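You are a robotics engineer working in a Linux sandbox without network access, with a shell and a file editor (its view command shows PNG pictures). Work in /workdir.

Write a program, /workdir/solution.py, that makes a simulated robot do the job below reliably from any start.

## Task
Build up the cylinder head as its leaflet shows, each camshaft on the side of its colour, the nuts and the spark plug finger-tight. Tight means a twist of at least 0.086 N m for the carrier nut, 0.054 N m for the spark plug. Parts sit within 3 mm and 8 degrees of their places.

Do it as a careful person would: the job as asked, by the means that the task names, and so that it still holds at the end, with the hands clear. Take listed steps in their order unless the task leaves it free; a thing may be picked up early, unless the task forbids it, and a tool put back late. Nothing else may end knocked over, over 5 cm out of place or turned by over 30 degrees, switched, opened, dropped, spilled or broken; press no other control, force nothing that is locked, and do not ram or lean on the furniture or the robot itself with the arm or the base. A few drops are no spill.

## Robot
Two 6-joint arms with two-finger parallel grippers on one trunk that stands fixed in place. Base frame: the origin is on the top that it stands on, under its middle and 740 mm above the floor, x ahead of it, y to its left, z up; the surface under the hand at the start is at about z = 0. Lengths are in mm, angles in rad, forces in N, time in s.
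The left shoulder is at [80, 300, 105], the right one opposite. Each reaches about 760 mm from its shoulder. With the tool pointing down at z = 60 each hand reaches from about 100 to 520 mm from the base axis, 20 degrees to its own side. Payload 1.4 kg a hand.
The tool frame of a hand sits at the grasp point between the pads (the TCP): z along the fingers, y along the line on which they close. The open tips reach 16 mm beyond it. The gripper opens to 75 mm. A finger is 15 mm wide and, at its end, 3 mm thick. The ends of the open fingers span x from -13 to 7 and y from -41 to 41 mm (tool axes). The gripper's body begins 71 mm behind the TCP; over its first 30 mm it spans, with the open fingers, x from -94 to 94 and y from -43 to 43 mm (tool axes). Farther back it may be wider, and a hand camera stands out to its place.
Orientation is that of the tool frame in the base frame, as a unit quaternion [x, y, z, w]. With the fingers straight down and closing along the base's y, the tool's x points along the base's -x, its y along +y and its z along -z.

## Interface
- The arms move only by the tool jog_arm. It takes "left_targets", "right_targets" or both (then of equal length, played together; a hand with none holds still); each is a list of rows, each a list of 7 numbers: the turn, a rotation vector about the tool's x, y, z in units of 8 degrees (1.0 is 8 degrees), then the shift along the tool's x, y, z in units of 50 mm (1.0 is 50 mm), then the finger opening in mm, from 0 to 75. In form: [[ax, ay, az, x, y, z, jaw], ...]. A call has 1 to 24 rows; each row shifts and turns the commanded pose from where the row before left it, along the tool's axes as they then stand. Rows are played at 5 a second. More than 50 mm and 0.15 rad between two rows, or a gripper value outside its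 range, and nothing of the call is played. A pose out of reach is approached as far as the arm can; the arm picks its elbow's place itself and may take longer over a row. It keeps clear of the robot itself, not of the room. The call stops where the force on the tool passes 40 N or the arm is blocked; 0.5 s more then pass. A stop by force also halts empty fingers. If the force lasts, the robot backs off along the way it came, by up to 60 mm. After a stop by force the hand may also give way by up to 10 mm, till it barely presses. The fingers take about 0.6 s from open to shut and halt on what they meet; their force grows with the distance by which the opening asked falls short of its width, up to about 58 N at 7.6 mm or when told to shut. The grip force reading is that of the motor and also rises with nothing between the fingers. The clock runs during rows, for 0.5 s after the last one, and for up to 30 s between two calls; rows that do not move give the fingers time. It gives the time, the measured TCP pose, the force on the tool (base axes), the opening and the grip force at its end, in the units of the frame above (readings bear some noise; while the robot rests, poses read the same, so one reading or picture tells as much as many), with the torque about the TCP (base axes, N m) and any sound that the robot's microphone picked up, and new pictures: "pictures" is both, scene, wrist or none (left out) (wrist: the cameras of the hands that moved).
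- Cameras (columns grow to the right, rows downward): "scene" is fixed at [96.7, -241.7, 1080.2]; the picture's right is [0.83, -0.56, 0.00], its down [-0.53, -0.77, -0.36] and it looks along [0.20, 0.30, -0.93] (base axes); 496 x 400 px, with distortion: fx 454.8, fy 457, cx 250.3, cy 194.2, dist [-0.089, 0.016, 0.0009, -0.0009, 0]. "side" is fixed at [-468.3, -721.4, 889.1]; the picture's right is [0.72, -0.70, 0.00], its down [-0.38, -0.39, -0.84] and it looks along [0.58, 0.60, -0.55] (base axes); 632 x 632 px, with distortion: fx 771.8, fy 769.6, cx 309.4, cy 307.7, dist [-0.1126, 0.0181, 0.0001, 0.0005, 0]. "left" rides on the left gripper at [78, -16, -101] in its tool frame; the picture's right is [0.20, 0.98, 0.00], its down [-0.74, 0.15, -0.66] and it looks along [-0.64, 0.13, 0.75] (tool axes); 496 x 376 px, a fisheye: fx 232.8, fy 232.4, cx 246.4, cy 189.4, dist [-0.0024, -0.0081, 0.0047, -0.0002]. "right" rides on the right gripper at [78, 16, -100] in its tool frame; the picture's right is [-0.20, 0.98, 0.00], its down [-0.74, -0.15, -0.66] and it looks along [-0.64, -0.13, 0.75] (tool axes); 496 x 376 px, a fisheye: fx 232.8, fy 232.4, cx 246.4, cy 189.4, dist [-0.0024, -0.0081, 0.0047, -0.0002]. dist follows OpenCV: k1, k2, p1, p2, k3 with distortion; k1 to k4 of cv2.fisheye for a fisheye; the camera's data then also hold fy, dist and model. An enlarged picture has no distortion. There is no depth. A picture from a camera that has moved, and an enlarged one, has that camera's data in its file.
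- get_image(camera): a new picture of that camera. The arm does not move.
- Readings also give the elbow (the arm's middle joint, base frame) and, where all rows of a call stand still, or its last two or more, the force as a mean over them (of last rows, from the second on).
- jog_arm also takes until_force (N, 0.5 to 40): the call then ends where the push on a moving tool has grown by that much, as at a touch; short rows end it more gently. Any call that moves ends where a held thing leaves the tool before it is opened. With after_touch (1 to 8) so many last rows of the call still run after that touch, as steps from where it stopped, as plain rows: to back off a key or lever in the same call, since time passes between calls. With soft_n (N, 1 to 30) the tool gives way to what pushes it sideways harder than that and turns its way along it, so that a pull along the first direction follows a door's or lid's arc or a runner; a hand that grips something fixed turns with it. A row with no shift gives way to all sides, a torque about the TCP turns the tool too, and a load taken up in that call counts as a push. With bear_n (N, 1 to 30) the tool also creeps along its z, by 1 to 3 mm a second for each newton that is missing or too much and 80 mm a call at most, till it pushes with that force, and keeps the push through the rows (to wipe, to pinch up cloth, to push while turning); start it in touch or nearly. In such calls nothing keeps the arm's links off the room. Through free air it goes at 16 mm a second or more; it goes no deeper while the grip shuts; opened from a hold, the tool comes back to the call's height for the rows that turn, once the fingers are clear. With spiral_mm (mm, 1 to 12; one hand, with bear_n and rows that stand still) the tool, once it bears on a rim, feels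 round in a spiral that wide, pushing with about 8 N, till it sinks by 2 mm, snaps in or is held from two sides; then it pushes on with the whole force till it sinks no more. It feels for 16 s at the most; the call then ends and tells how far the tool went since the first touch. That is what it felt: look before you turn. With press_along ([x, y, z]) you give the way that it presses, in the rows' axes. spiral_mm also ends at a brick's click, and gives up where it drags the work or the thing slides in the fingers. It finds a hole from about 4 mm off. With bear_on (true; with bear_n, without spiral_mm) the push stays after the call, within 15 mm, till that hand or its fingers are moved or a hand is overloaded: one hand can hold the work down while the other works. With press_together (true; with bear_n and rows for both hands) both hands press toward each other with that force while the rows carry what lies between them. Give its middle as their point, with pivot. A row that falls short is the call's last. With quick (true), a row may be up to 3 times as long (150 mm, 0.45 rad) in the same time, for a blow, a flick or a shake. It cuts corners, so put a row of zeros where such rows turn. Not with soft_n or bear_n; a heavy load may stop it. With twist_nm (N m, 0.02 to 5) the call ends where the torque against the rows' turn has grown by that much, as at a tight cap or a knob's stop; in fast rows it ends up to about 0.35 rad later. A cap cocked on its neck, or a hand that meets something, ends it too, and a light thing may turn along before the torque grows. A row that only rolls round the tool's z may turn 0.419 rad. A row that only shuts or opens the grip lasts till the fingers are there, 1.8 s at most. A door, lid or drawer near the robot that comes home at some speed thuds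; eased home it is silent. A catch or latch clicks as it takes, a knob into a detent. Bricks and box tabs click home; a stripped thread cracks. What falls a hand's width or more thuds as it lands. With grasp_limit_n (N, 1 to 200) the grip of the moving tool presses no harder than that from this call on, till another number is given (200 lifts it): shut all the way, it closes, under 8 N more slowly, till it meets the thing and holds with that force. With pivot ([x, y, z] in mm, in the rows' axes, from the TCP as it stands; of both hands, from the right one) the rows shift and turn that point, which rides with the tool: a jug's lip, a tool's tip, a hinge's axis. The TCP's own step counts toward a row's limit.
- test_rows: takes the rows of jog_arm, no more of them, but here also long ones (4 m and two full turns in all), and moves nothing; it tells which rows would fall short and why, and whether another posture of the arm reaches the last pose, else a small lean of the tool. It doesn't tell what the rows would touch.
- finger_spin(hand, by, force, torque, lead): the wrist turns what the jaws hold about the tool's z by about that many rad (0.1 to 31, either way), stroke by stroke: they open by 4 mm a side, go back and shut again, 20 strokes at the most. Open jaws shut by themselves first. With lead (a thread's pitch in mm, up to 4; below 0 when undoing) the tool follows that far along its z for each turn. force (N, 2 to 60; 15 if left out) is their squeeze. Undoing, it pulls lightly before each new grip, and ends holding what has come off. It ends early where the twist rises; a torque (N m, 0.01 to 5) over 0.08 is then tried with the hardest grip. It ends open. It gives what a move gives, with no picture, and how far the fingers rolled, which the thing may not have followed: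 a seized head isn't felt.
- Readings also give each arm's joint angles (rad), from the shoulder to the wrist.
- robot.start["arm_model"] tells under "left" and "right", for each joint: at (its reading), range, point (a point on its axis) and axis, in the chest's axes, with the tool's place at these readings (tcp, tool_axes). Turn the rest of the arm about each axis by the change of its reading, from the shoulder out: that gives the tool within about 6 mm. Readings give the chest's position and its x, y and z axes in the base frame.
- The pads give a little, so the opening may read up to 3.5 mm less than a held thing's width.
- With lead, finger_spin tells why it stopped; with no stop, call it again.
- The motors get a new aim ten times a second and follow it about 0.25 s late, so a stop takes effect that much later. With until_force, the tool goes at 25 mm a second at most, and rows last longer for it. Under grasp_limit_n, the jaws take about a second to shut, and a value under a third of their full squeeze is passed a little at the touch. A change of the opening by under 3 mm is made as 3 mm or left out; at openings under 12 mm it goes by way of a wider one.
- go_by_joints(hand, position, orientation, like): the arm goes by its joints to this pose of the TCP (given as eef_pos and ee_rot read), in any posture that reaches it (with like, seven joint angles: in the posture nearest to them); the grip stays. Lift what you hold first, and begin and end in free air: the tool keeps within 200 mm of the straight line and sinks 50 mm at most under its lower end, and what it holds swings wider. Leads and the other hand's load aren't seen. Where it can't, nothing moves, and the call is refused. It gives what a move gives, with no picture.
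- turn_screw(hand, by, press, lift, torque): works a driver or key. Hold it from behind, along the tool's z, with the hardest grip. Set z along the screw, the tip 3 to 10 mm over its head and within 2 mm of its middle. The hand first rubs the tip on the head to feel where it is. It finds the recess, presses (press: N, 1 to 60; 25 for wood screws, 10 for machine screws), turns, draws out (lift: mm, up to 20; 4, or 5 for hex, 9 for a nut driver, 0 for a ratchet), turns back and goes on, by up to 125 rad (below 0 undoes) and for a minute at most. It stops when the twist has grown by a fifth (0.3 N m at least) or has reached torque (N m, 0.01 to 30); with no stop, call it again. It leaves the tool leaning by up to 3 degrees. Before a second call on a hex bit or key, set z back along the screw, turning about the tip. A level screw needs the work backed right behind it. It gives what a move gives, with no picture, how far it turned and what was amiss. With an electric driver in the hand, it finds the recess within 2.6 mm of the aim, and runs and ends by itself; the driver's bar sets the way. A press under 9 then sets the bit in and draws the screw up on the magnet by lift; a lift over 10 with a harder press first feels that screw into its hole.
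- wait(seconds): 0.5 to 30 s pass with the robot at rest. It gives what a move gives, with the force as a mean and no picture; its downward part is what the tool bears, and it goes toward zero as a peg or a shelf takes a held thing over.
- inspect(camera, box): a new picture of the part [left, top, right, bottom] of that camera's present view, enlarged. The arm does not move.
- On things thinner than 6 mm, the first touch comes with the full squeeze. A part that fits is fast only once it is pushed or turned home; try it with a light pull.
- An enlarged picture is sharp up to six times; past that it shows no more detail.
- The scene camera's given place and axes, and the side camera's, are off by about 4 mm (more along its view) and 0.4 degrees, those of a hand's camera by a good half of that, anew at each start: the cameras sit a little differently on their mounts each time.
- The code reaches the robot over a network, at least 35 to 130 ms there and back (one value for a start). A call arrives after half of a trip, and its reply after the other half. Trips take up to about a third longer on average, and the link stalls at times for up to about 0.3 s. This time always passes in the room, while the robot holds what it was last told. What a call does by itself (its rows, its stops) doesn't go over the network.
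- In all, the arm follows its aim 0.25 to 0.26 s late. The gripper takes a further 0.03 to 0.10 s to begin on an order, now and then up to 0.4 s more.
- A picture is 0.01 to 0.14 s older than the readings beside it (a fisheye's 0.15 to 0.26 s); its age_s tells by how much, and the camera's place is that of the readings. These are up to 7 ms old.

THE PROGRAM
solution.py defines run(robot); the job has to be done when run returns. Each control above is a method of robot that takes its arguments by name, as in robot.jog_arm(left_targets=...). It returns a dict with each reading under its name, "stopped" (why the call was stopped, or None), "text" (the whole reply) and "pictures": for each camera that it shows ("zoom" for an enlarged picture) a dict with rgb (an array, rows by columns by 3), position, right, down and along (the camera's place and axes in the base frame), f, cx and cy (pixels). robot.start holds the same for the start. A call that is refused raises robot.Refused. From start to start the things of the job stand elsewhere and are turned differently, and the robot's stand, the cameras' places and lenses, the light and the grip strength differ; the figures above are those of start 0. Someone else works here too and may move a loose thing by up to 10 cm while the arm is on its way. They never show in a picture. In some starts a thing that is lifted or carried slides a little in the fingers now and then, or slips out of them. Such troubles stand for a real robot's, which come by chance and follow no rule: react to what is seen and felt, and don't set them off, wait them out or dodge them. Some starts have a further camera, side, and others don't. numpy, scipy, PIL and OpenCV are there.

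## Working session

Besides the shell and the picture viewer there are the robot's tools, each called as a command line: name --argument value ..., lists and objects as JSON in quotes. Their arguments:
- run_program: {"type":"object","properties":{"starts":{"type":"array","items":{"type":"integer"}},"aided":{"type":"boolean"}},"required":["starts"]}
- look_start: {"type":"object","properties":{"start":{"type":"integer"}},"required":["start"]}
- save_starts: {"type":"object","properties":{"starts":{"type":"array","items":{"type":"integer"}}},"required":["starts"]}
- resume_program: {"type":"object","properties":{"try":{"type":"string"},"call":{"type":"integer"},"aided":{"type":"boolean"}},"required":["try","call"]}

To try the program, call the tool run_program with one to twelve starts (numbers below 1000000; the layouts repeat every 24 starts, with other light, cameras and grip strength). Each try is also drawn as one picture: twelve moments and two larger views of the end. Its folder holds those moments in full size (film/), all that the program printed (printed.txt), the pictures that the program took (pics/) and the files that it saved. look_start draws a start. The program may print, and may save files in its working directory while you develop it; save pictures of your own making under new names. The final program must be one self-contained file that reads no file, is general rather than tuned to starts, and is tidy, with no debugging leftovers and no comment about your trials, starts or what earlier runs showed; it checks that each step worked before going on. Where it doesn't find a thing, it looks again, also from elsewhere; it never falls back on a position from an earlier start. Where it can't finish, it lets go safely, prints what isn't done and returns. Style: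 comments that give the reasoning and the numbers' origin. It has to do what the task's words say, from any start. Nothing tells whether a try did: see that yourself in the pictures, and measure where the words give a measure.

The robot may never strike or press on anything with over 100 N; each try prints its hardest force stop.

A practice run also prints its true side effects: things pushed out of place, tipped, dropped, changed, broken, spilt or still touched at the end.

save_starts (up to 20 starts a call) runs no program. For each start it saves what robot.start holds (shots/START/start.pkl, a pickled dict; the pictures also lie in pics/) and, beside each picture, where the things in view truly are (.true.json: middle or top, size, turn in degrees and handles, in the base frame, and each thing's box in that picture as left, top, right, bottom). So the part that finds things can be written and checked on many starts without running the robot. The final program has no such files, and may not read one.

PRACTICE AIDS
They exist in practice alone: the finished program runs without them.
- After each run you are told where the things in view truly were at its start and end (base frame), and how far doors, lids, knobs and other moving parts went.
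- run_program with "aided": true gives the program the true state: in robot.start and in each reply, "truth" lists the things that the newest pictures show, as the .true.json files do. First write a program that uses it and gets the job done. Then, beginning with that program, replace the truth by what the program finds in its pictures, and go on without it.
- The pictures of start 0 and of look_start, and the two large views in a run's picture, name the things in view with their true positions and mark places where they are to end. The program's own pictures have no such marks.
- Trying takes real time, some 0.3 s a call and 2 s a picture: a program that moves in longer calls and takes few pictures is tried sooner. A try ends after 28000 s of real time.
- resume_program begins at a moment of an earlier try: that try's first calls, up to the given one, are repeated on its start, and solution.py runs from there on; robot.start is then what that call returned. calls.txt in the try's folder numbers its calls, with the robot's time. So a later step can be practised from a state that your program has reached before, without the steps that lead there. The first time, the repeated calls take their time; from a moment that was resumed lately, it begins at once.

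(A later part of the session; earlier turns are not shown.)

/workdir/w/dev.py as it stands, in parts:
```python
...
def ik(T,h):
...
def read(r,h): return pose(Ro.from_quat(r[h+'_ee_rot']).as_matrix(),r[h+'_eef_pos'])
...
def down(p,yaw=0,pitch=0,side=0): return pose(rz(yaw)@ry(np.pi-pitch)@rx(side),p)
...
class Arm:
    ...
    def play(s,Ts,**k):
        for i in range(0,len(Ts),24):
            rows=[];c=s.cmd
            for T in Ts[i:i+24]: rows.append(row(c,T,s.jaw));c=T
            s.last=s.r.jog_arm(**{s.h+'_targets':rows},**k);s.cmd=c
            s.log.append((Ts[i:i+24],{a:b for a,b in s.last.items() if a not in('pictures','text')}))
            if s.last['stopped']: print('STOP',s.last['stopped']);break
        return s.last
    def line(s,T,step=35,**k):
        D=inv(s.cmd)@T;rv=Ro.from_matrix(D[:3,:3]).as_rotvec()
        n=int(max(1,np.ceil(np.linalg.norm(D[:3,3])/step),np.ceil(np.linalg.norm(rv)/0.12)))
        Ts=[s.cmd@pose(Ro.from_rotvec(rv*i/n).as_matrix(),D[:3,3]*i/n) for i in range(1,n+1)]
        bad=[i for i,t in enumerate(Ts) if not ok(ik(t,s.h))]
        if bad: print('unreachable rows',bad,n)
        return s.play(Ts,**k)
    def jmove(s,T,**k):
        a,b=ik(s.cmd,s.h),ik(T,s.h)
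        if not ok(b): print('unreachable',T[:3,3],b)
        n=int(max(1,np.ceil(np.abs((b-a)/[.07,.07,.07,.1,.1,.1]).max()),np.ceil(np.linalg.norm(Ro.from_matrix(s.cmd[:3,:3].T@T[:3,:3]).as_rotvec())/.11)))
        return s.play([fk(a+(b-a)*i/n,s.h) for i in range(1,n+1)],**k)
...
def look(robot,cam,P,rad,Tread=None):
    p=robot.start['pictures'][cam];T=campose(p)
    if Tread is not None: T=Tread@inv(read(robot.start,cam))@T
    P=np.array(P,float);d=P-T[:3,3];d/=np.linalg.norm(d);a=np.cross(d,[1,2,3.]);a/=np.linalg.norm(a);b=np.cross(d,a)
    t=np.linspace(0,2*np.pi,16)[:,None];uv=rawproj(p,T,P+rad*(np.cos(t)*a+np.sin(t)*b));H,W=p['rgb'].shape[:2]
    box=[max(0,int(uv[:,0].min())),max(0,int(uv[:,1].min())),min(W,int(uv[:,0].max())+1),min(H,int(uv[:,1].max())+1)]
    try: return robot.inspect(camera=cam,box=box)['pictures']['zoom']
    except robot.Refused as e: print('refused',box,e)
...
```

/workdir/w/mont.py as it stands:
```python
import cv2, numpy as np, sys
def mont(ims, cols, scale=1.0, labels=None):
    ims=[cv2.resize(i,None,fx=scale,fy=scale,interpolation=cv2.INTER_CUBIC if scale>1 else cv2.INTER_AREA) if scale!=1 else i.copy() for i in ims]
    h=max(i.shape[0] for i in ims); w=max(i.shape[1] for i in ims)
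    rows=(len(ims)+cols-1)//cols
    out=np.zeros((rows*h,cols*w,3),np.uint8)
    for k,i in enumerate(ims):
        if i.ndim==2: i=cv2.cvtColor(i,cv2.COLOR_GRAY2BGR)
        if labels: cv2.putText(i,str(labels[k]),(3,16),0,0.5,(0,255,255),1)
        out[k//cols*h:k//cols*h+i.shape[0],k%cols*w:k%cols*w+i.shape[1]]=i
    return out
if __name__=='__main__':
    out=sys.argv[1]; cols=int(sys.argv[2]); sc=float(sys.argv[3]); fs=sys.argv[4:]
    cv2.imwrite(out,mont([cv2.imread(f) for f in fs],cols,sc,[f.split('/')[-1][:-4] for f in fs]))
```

View /workdir/w/m.png

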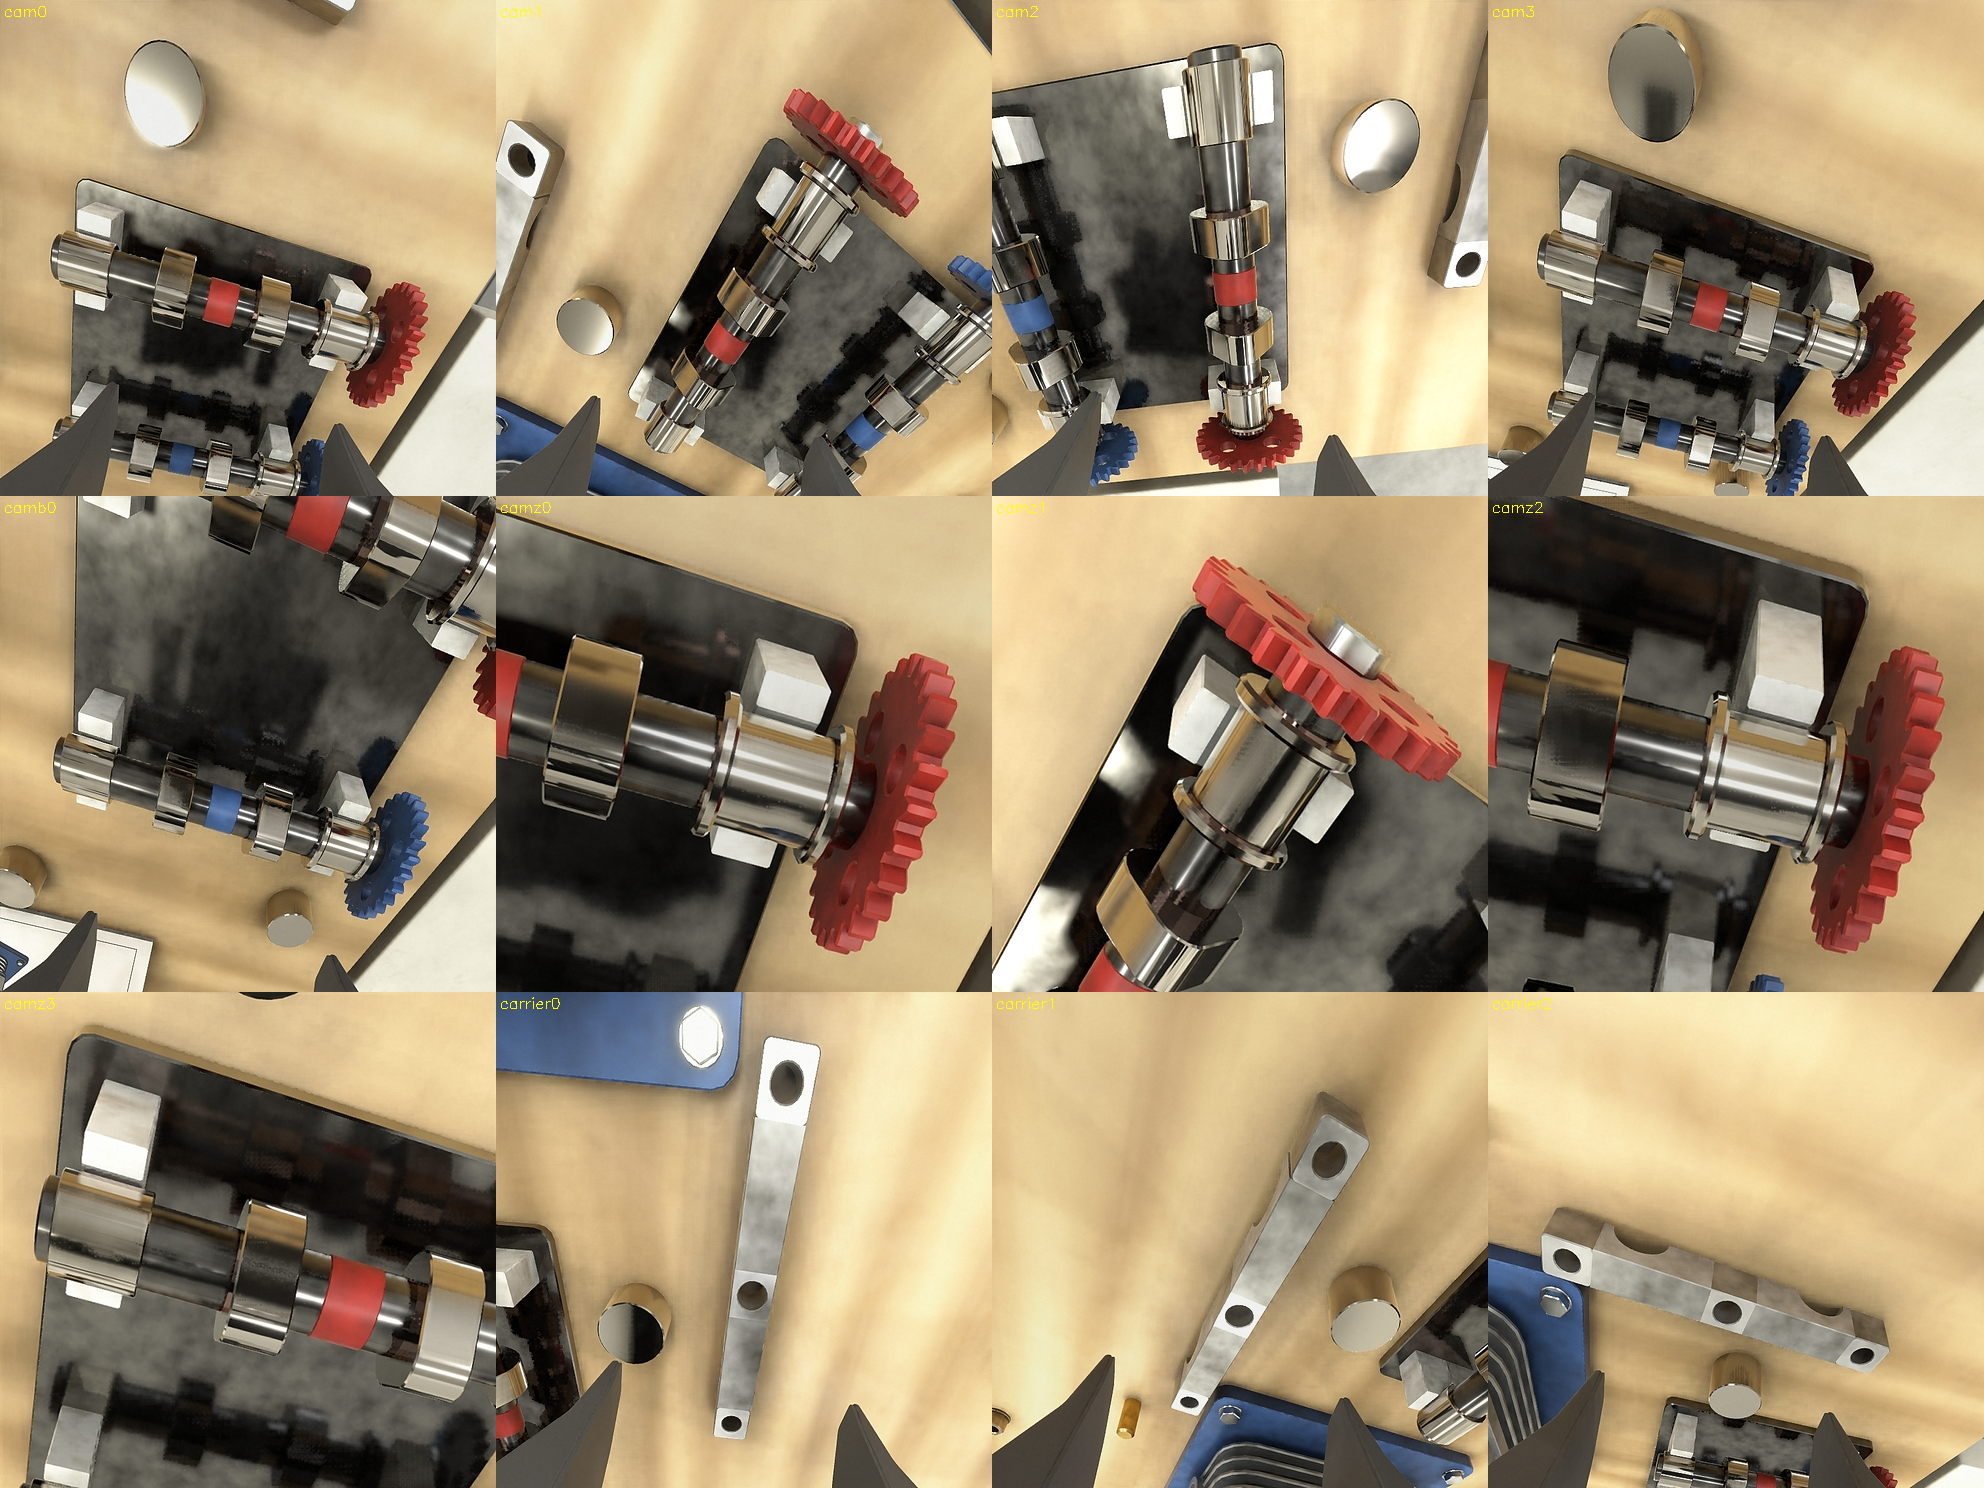

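View /workdir/w/m2.png

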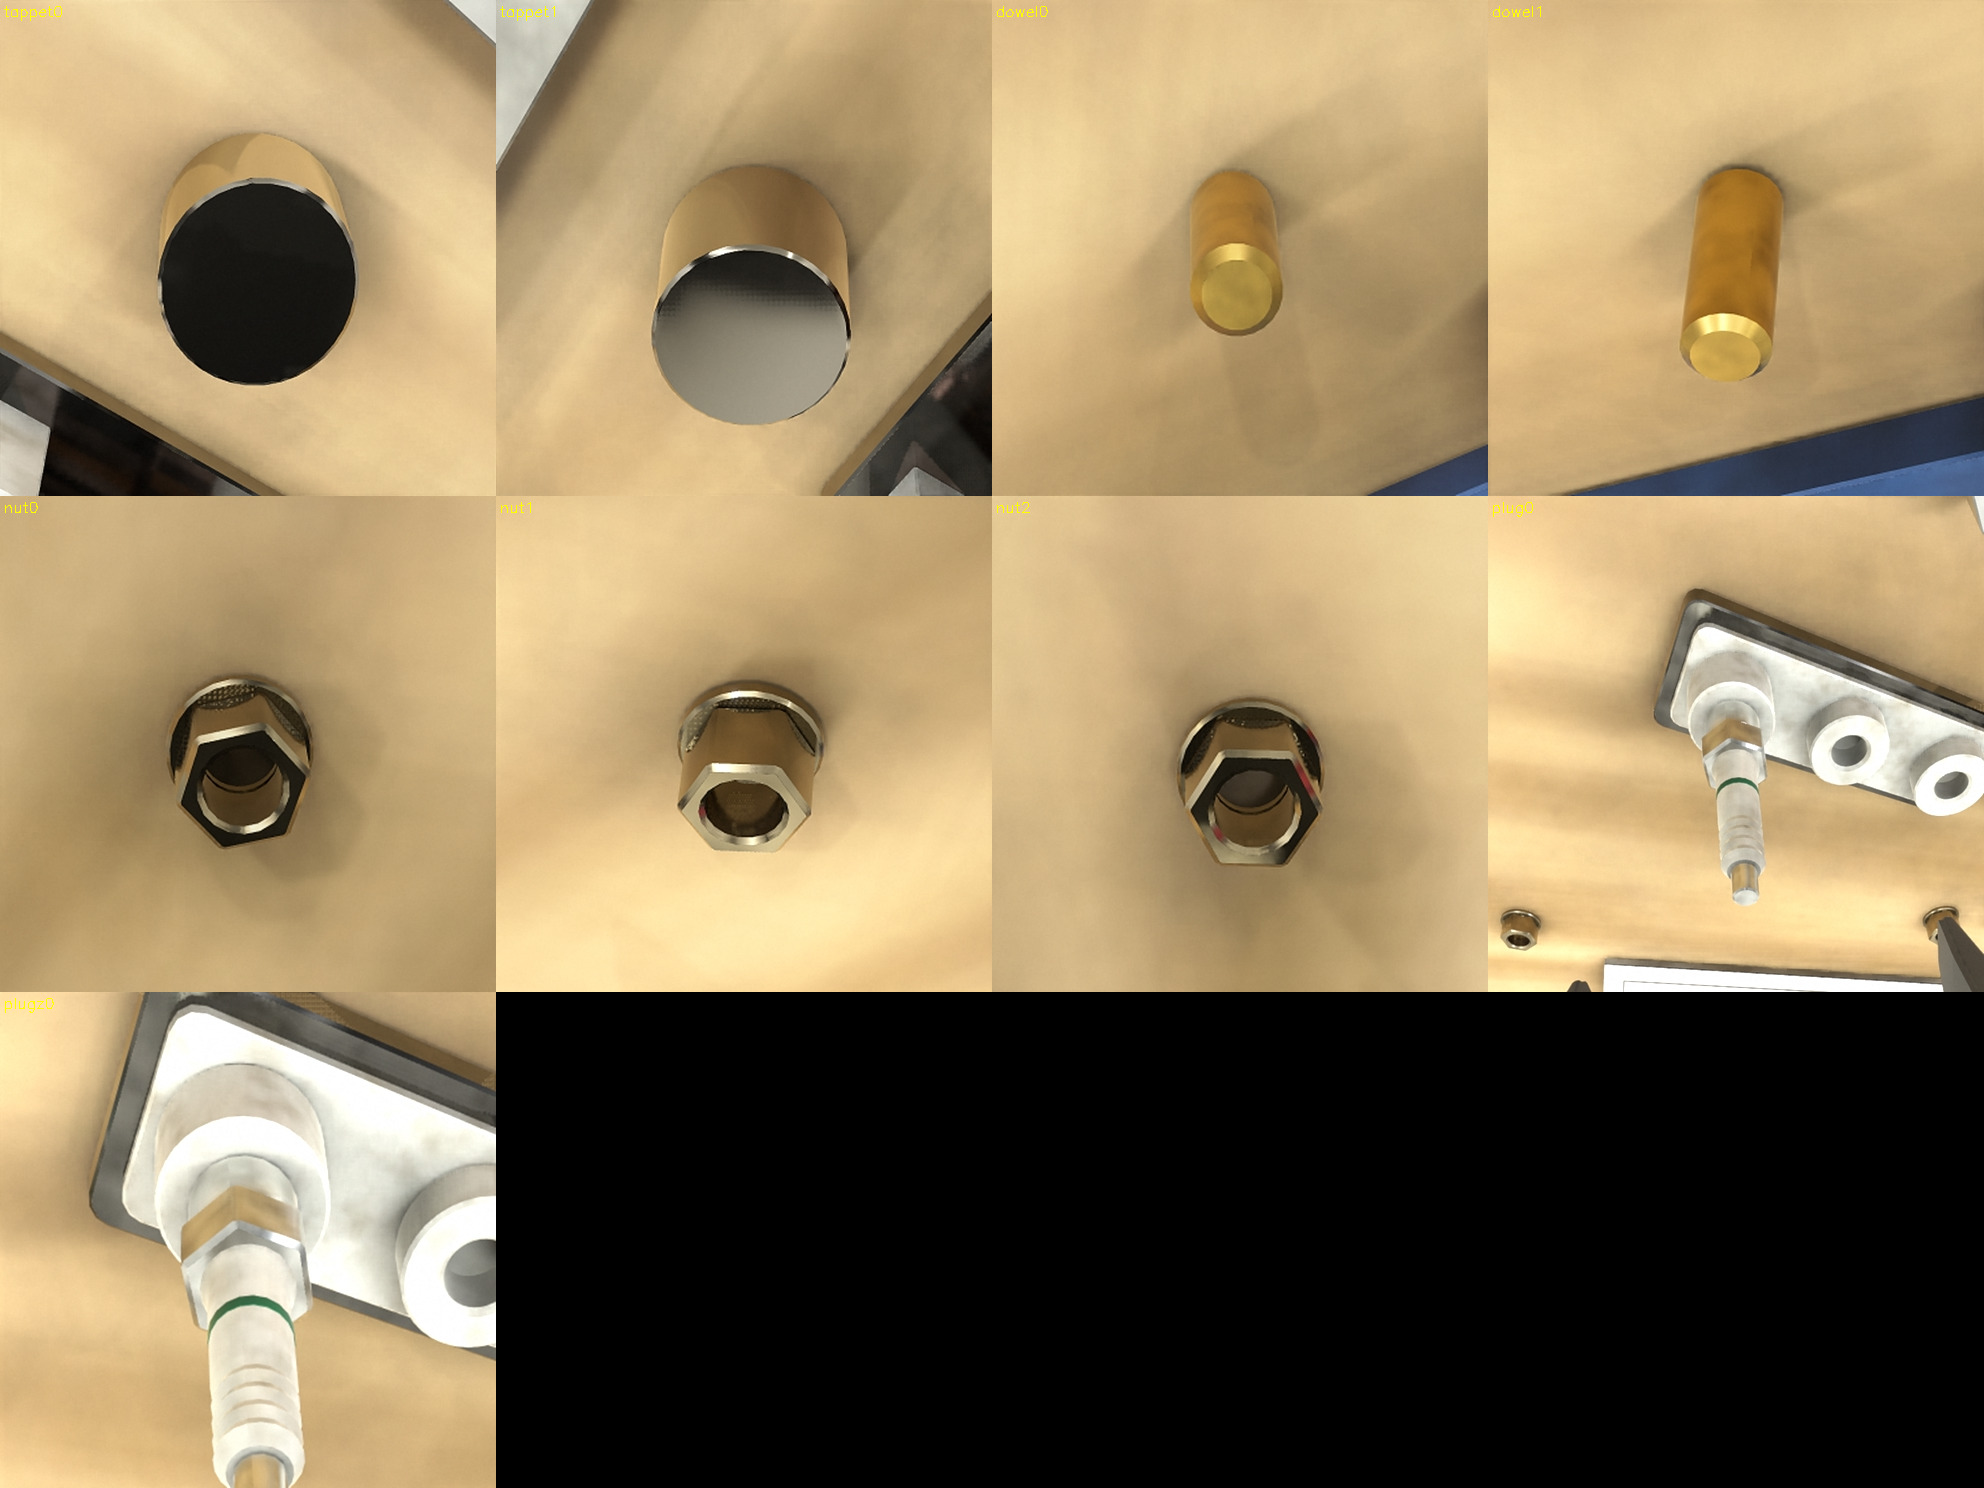

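View /workdir/w/m3.png

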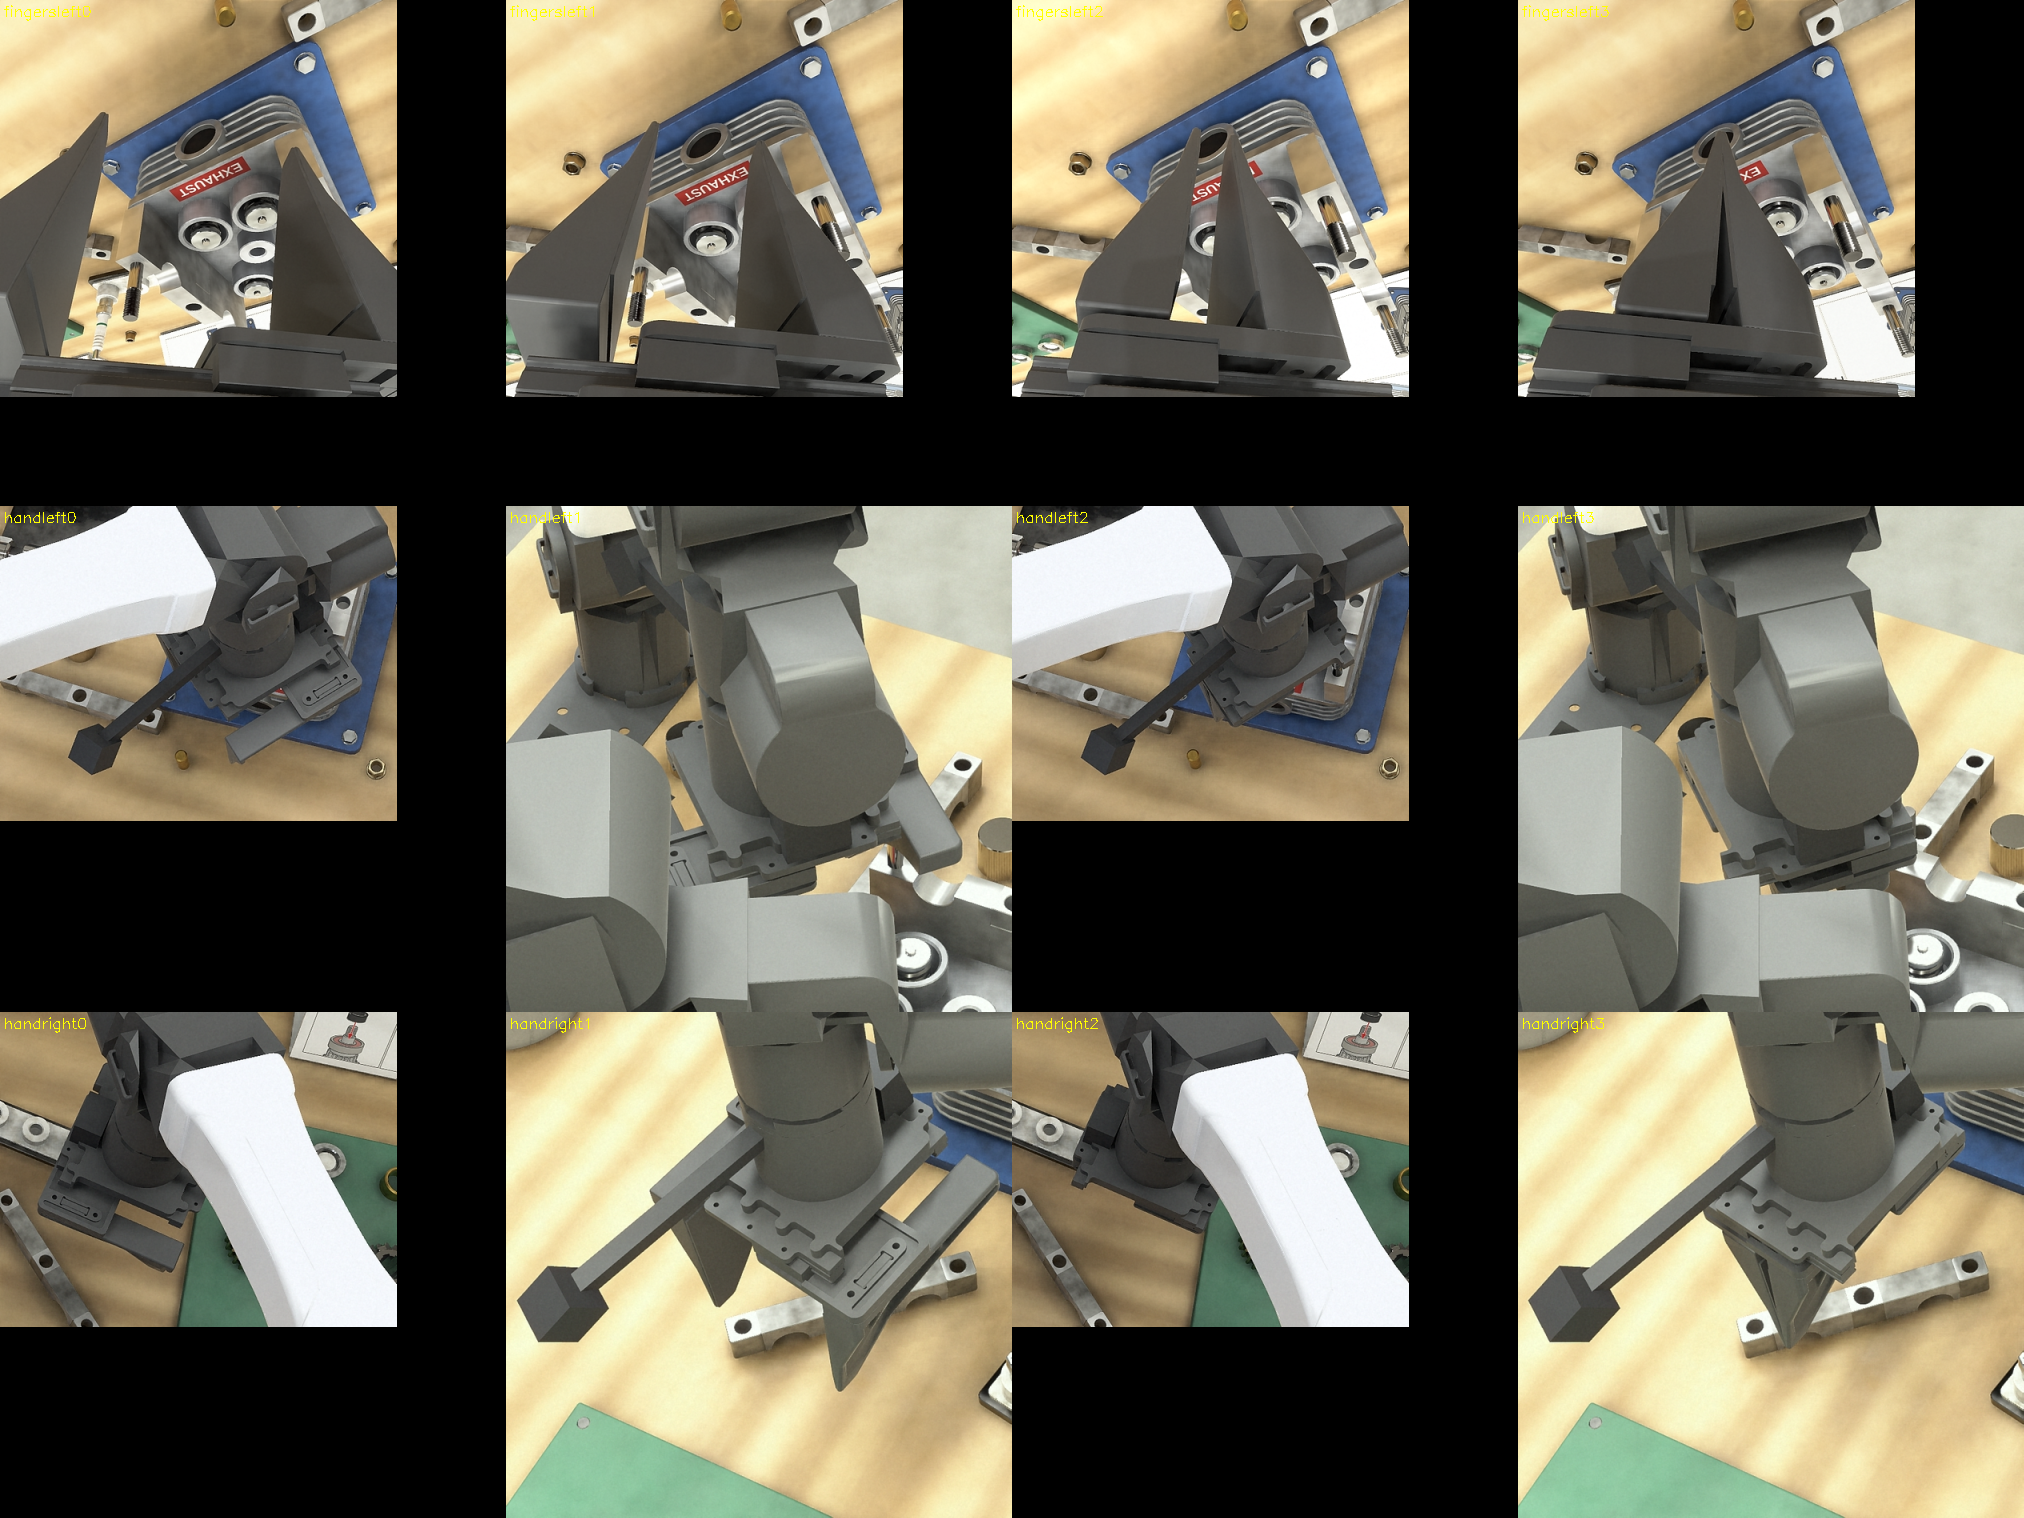

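```bash
cd /workdir; cat > solution.py <<'E'
import sys; sys.path.insert(0,'/workdir/w')
from dev import *
def gbj(robot,A,T):
    r=robot.go_by_joints(hand=A.h,position=list(map(float,T[:3,3])),orientation=list(map(float,Ro.from_matrix(T[:3,:3]).as_quat())));A.cmd=T;return A.play([T])
def run(robot):
    L=Arm(robot,'left');R=Arm(robot,'right');out={}
    # right camera looks level along +y at the left hand
    T=down([230,-120,215],0.9,1.0);print(ik(T,'right'));gbj(robot,R,T);TR=read(R.last,'right');print(TR@[78,16,-100,1],TR[:3,:3]@[-.64,-.13,.75])
    L.jmove(down([260,200,150],-.5,0.2))
    for yaw,j in((0,30),(0,0),(-.7,30),(-1.7,30),(-2.6,30),(.9,30)):
        L.jaw=j;L.jmove(down([220,30,130],yaw,0));L.play([L.cmd]*3);T=read(L.last,'left')
        out.setdefault('side',[]).append((look(robot,'right',T@[-15,0,-40,1]@np.eye(4)[:,:3],95,TR),T,L.last['left_finger_gap']))
        out.setdefault('side',[]).append((look(robot,'right',T[:3,3],35,TR),T,L.last['left_finger_gap']))
    gbj(robot,R,down([300,-300,130],0,0))
    for pitch in(-.3,0,.3,.5):
        L.jaw=10;L.jmove(down([200,10,70],-1.1,pitch));L.line(down([200,10,30],-1.1,pitch))
        r=L.line(down([200,10,-15],-1.1,pitch),step=3,until_force=12);print(pitch,r['stopped'],r['left_eef_pos'],r['left_ft_force'],r['left_moment'],ik(read(r,'left'),'left'));print(r['text'][:200])
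        r=robot.wait(seconds=1);print(r['left_eef_pos'],r['left_mean force'],r['left_moment'])
        r=robot.jog_arm(left_targets=[[0,0,0,0,0,-.8,10]]*1+[[0,0,0,0,0,0,10]]*2);print('up',r['left_eef_pos'],r['left_mean force'],r['left_moment'])
        gbj(robot,L,down([200,10,70],-1.1,pitch))
    pickle.dump(out,open('parts.pkl','wb'))
E
```

```text
(no output)
```

run_program --starts '[9]'

```text
start 9: the program ran to its end; ended at 77 s after 58 calls; force stops 0; side effects: none; picture: runs/009_start9/film.png
truly, at the start (base frame, mm): blue inlet camshaft middle [452.0, 285.0, 34.0], turned -90.0 degrees; red exhaust camshaft middle [368.0, 285.0, 34.0], turned -90.0 degrees; bucket tappet middle [313.0, 243.0, 11.0], turned -104.0 degrees; bucket tappet middle [536.0, 183.0, 11.0], turned 98.0 degrees; bucket tappet middle [128.0, 242.0, 11.0], turned 97.0 degrees; bucket tappet middle [515.0, 336.0, 11.0], turned 86.0 degrees; dowel pin middle [236.0, 129.0, 12.0], turned -93.0 degrees; cam carrier middle [318.0, -116.0, 9.0], turned 133.0 degrees; dowel pin middle [515.0, 24.0, 12.0], turned 154.0 degrees; cam carrier middle [267.0, 226.0, 9.0], turned 176.0 degrees; carrier nut middle [269.0, -24.0, 6.0], turned 0.0 degrees; carrier nut middle [522.0, -8.0, 6.0], turned 1.0 degrees; carrier nut middle [157.0, 78.0, 6.0], turned 109.0 degrees; carrier nut middle [547.0, -192.0, 6.0], turned 139.0 degrees; spark plug middle [426.0, -123.0, 48.0], turned -101.0 degrees; large golden gear middle [377.0, -285.0, 19.0], turned -90.0 degrees
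truly, at the end (base frame, mm): blue inlet camshaft middle [452.0, 285.0, 34.0], turned -90.0 degrees; red exhaust camshaft middle [368.0, 285.0, 34.0], turned -90.0 degrees; bucket tappet middle [313.0, 243.0, 11.0], turned -104.0 degrees; bucket tappet middle [536.0, 183.0, 11.0], turned 98.0 degrees; bucket tappet middle [128.0, 242.0, 11.0], turned 97.0 degrees; bucket tappet middle [515.0, 336.0, 11.0], turned 86.0 degrees; dowel pin middle [236.0, 129.0, 12.0], turned -93.0 degrees; cam carrier middle [318.0, -116.0, 9.0], turned 133.0 degrees; dowel pin middle [515.0, 24.0, 12.0], turned 154.0 degrees; cam carrier middle [267.0, 226.0, 9.0], turned 176.0 degrees; carrier nut middle [269.0, -24.0, 6.0], turned 0.0 degrees; carrier nut middle [522.0, -8.0, 6.0], turned 1.0 degrees; carrier nut middle [157.0, 78.0, 6.0], turned 109.0 degrees; carrier nut middle [547.0, -192.0, 6.0], turned 139.0 degrees; spark plug middle [426.0, -123.0, 48.0], turned -101.0 degrees; ball bearing middle [280.0, -330.0, 18.0], turned -90.0 degrees
04, 0.904, 0.065, -0.122]
left_ft_force: [1.3, -0.3, 1.9]
left_moment: [-0.07, -0.02, 0.04]
left_finger_gap: 9.8
left_grip_force: 0.1
left
[211.5, 8.7, 20.6] [0.58, -0.05, 1.25] [0.01, 0.01, 0.01]
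up [217.9, -1.6, 56.9] [-2.0, 3.98, -1.08] [-0.06, -0.09, 0.02]
STOP stopped in row 15 (left hand): the force on the tool changed by as much as was asked; the commanded pose now lies on the row's line, as far along as the tool got
0 stopped in row 15 (left hand): the force on the tool changed by as much as was asked; the commanded pose now lies on the row's line, as far along as the tool got [198.4, 7.4, 17.6] [-0.6, 2.4, 1.2] [0.02, 0.06, 0.03] [-1.12  0.42  1.75  0.96  0.02 -0.03]
clock: 52.8
left_eef_pos: [198.4, 7.4, 17.6]
left_ee_rot: [0.517, 0.856, -0.012, 0.001]
left_ft_force: [-0.6, 2.4, 1.2]
left_moment: [0.02, 0.06, 0.03]
left_finger_gap: 10.1
left_grip_force: 0.1
left_
[198.3, 7.7, 17.7] [-0.77, 1.76, 0.06] [-0.06, 0.03, 0.0]
up [196.4, 11.9, 43.7] [-0.12, 0.71, -2.74] [-0.1, 0.06, 0.01]
STOP stopped in row 14 (left hand): the force on the tool changed by as much as was asked; the commanded pose now lies on the row's line, as far along as the tool got
0.3 stopped in row 14 (left hand): the force on the tool changed by as much as was asked; the commanded pose now lies on the row's line, as far along as the tool got [199.0, 7.7, 18.9] [-0.6, 2.1, 2.4] [0.0, 0.03, 0.05] [-1.12  0.16  2.08  0.59  0.01 -0.03]
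clock: 63.0
left_eef_pos: [199.0, 7.7, 18.9]
left_ee_rot: [0.511, 0.845, -0.089, 0.127]
left_ft_force: [-0.6, 2.1, 2.4]
left_moment: [0.0, 0.03, 0.05]
left_finger_gap: 10.1
left_grip_force: 0.1
left_j
[199.1, 7.7, 19.0] [-0.7, 2.2, -0.02] [-0.09, 0.05, 0.05]
up [192.8, 21.2, 50.4] [0.96, 0.8, -2.92] [-0.09, 0.06, 0.0]
STOP stopped in row 11 (left hand): the force on the tool changed by as much as was asked; the commanded pose now lies on the row's line, as far along as the tool got
0.5 stopped in row 11 (left hand): the force on the tool changed by as much as was asked; the commanded pose now lies on the row's line, as far along as the tool got [199.2, 7.4, 19.0] [0.1, 1.6, 2.4] [-0.02, 0.0, 0.02] [-1.12  0.01  2.29  0.33  0.01 -0.03]
clock: 72.6
left_eef_pos: [199.2, 7.4, 19.0]
left_ee_rot: [0.501, 0.828, -0.14, 0.21]
left_ft_force: [0.1, 1.6, 2.4]
left_moment: [-0.02, 0.0, 0.02]
left_finger_gap: 10.1
left_grip_force: 0.1
left_joi
[199.2, 7.4, 19.1] [0.02, 1.18, 0.35] [-0.11, 0.08, -0.02]
up [188.7, 29.7, 46.0] [0.41, 0.38, -2.61] [-0.14, 0.04, 0.02]
```

```bash
cd /workdir/w; cat ../runs/009*/printed.txt | head -5; python3 mont.py m.png 4 1 ../runs/009*/pics/*zoom.png
```

```text
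[ 0.74 -0.78  2.23  0.7  -0.14 -0.09]
[ 138.02 -210.14  207.04    1.  ] [0.73 0.67 0.12]
STOP stopped in row 15 (left hand): the force on the tool changed by as much as was asked; the commanded pose now lies on the row's line, as far along as the tool got
-0.3 stopped in row 15 (left hand): the force on the tool changed by as much as was asked; the commanded pose now lies on the row's line, as far along as the tool got [211.5, 8.7, 20.6] [1.3, -0.3, 1.9] [-0.07, -0.02, 0.04] [-1.05  0.71  1.37  1.34  0.04 -0.2 ]
clock: 42.2
```

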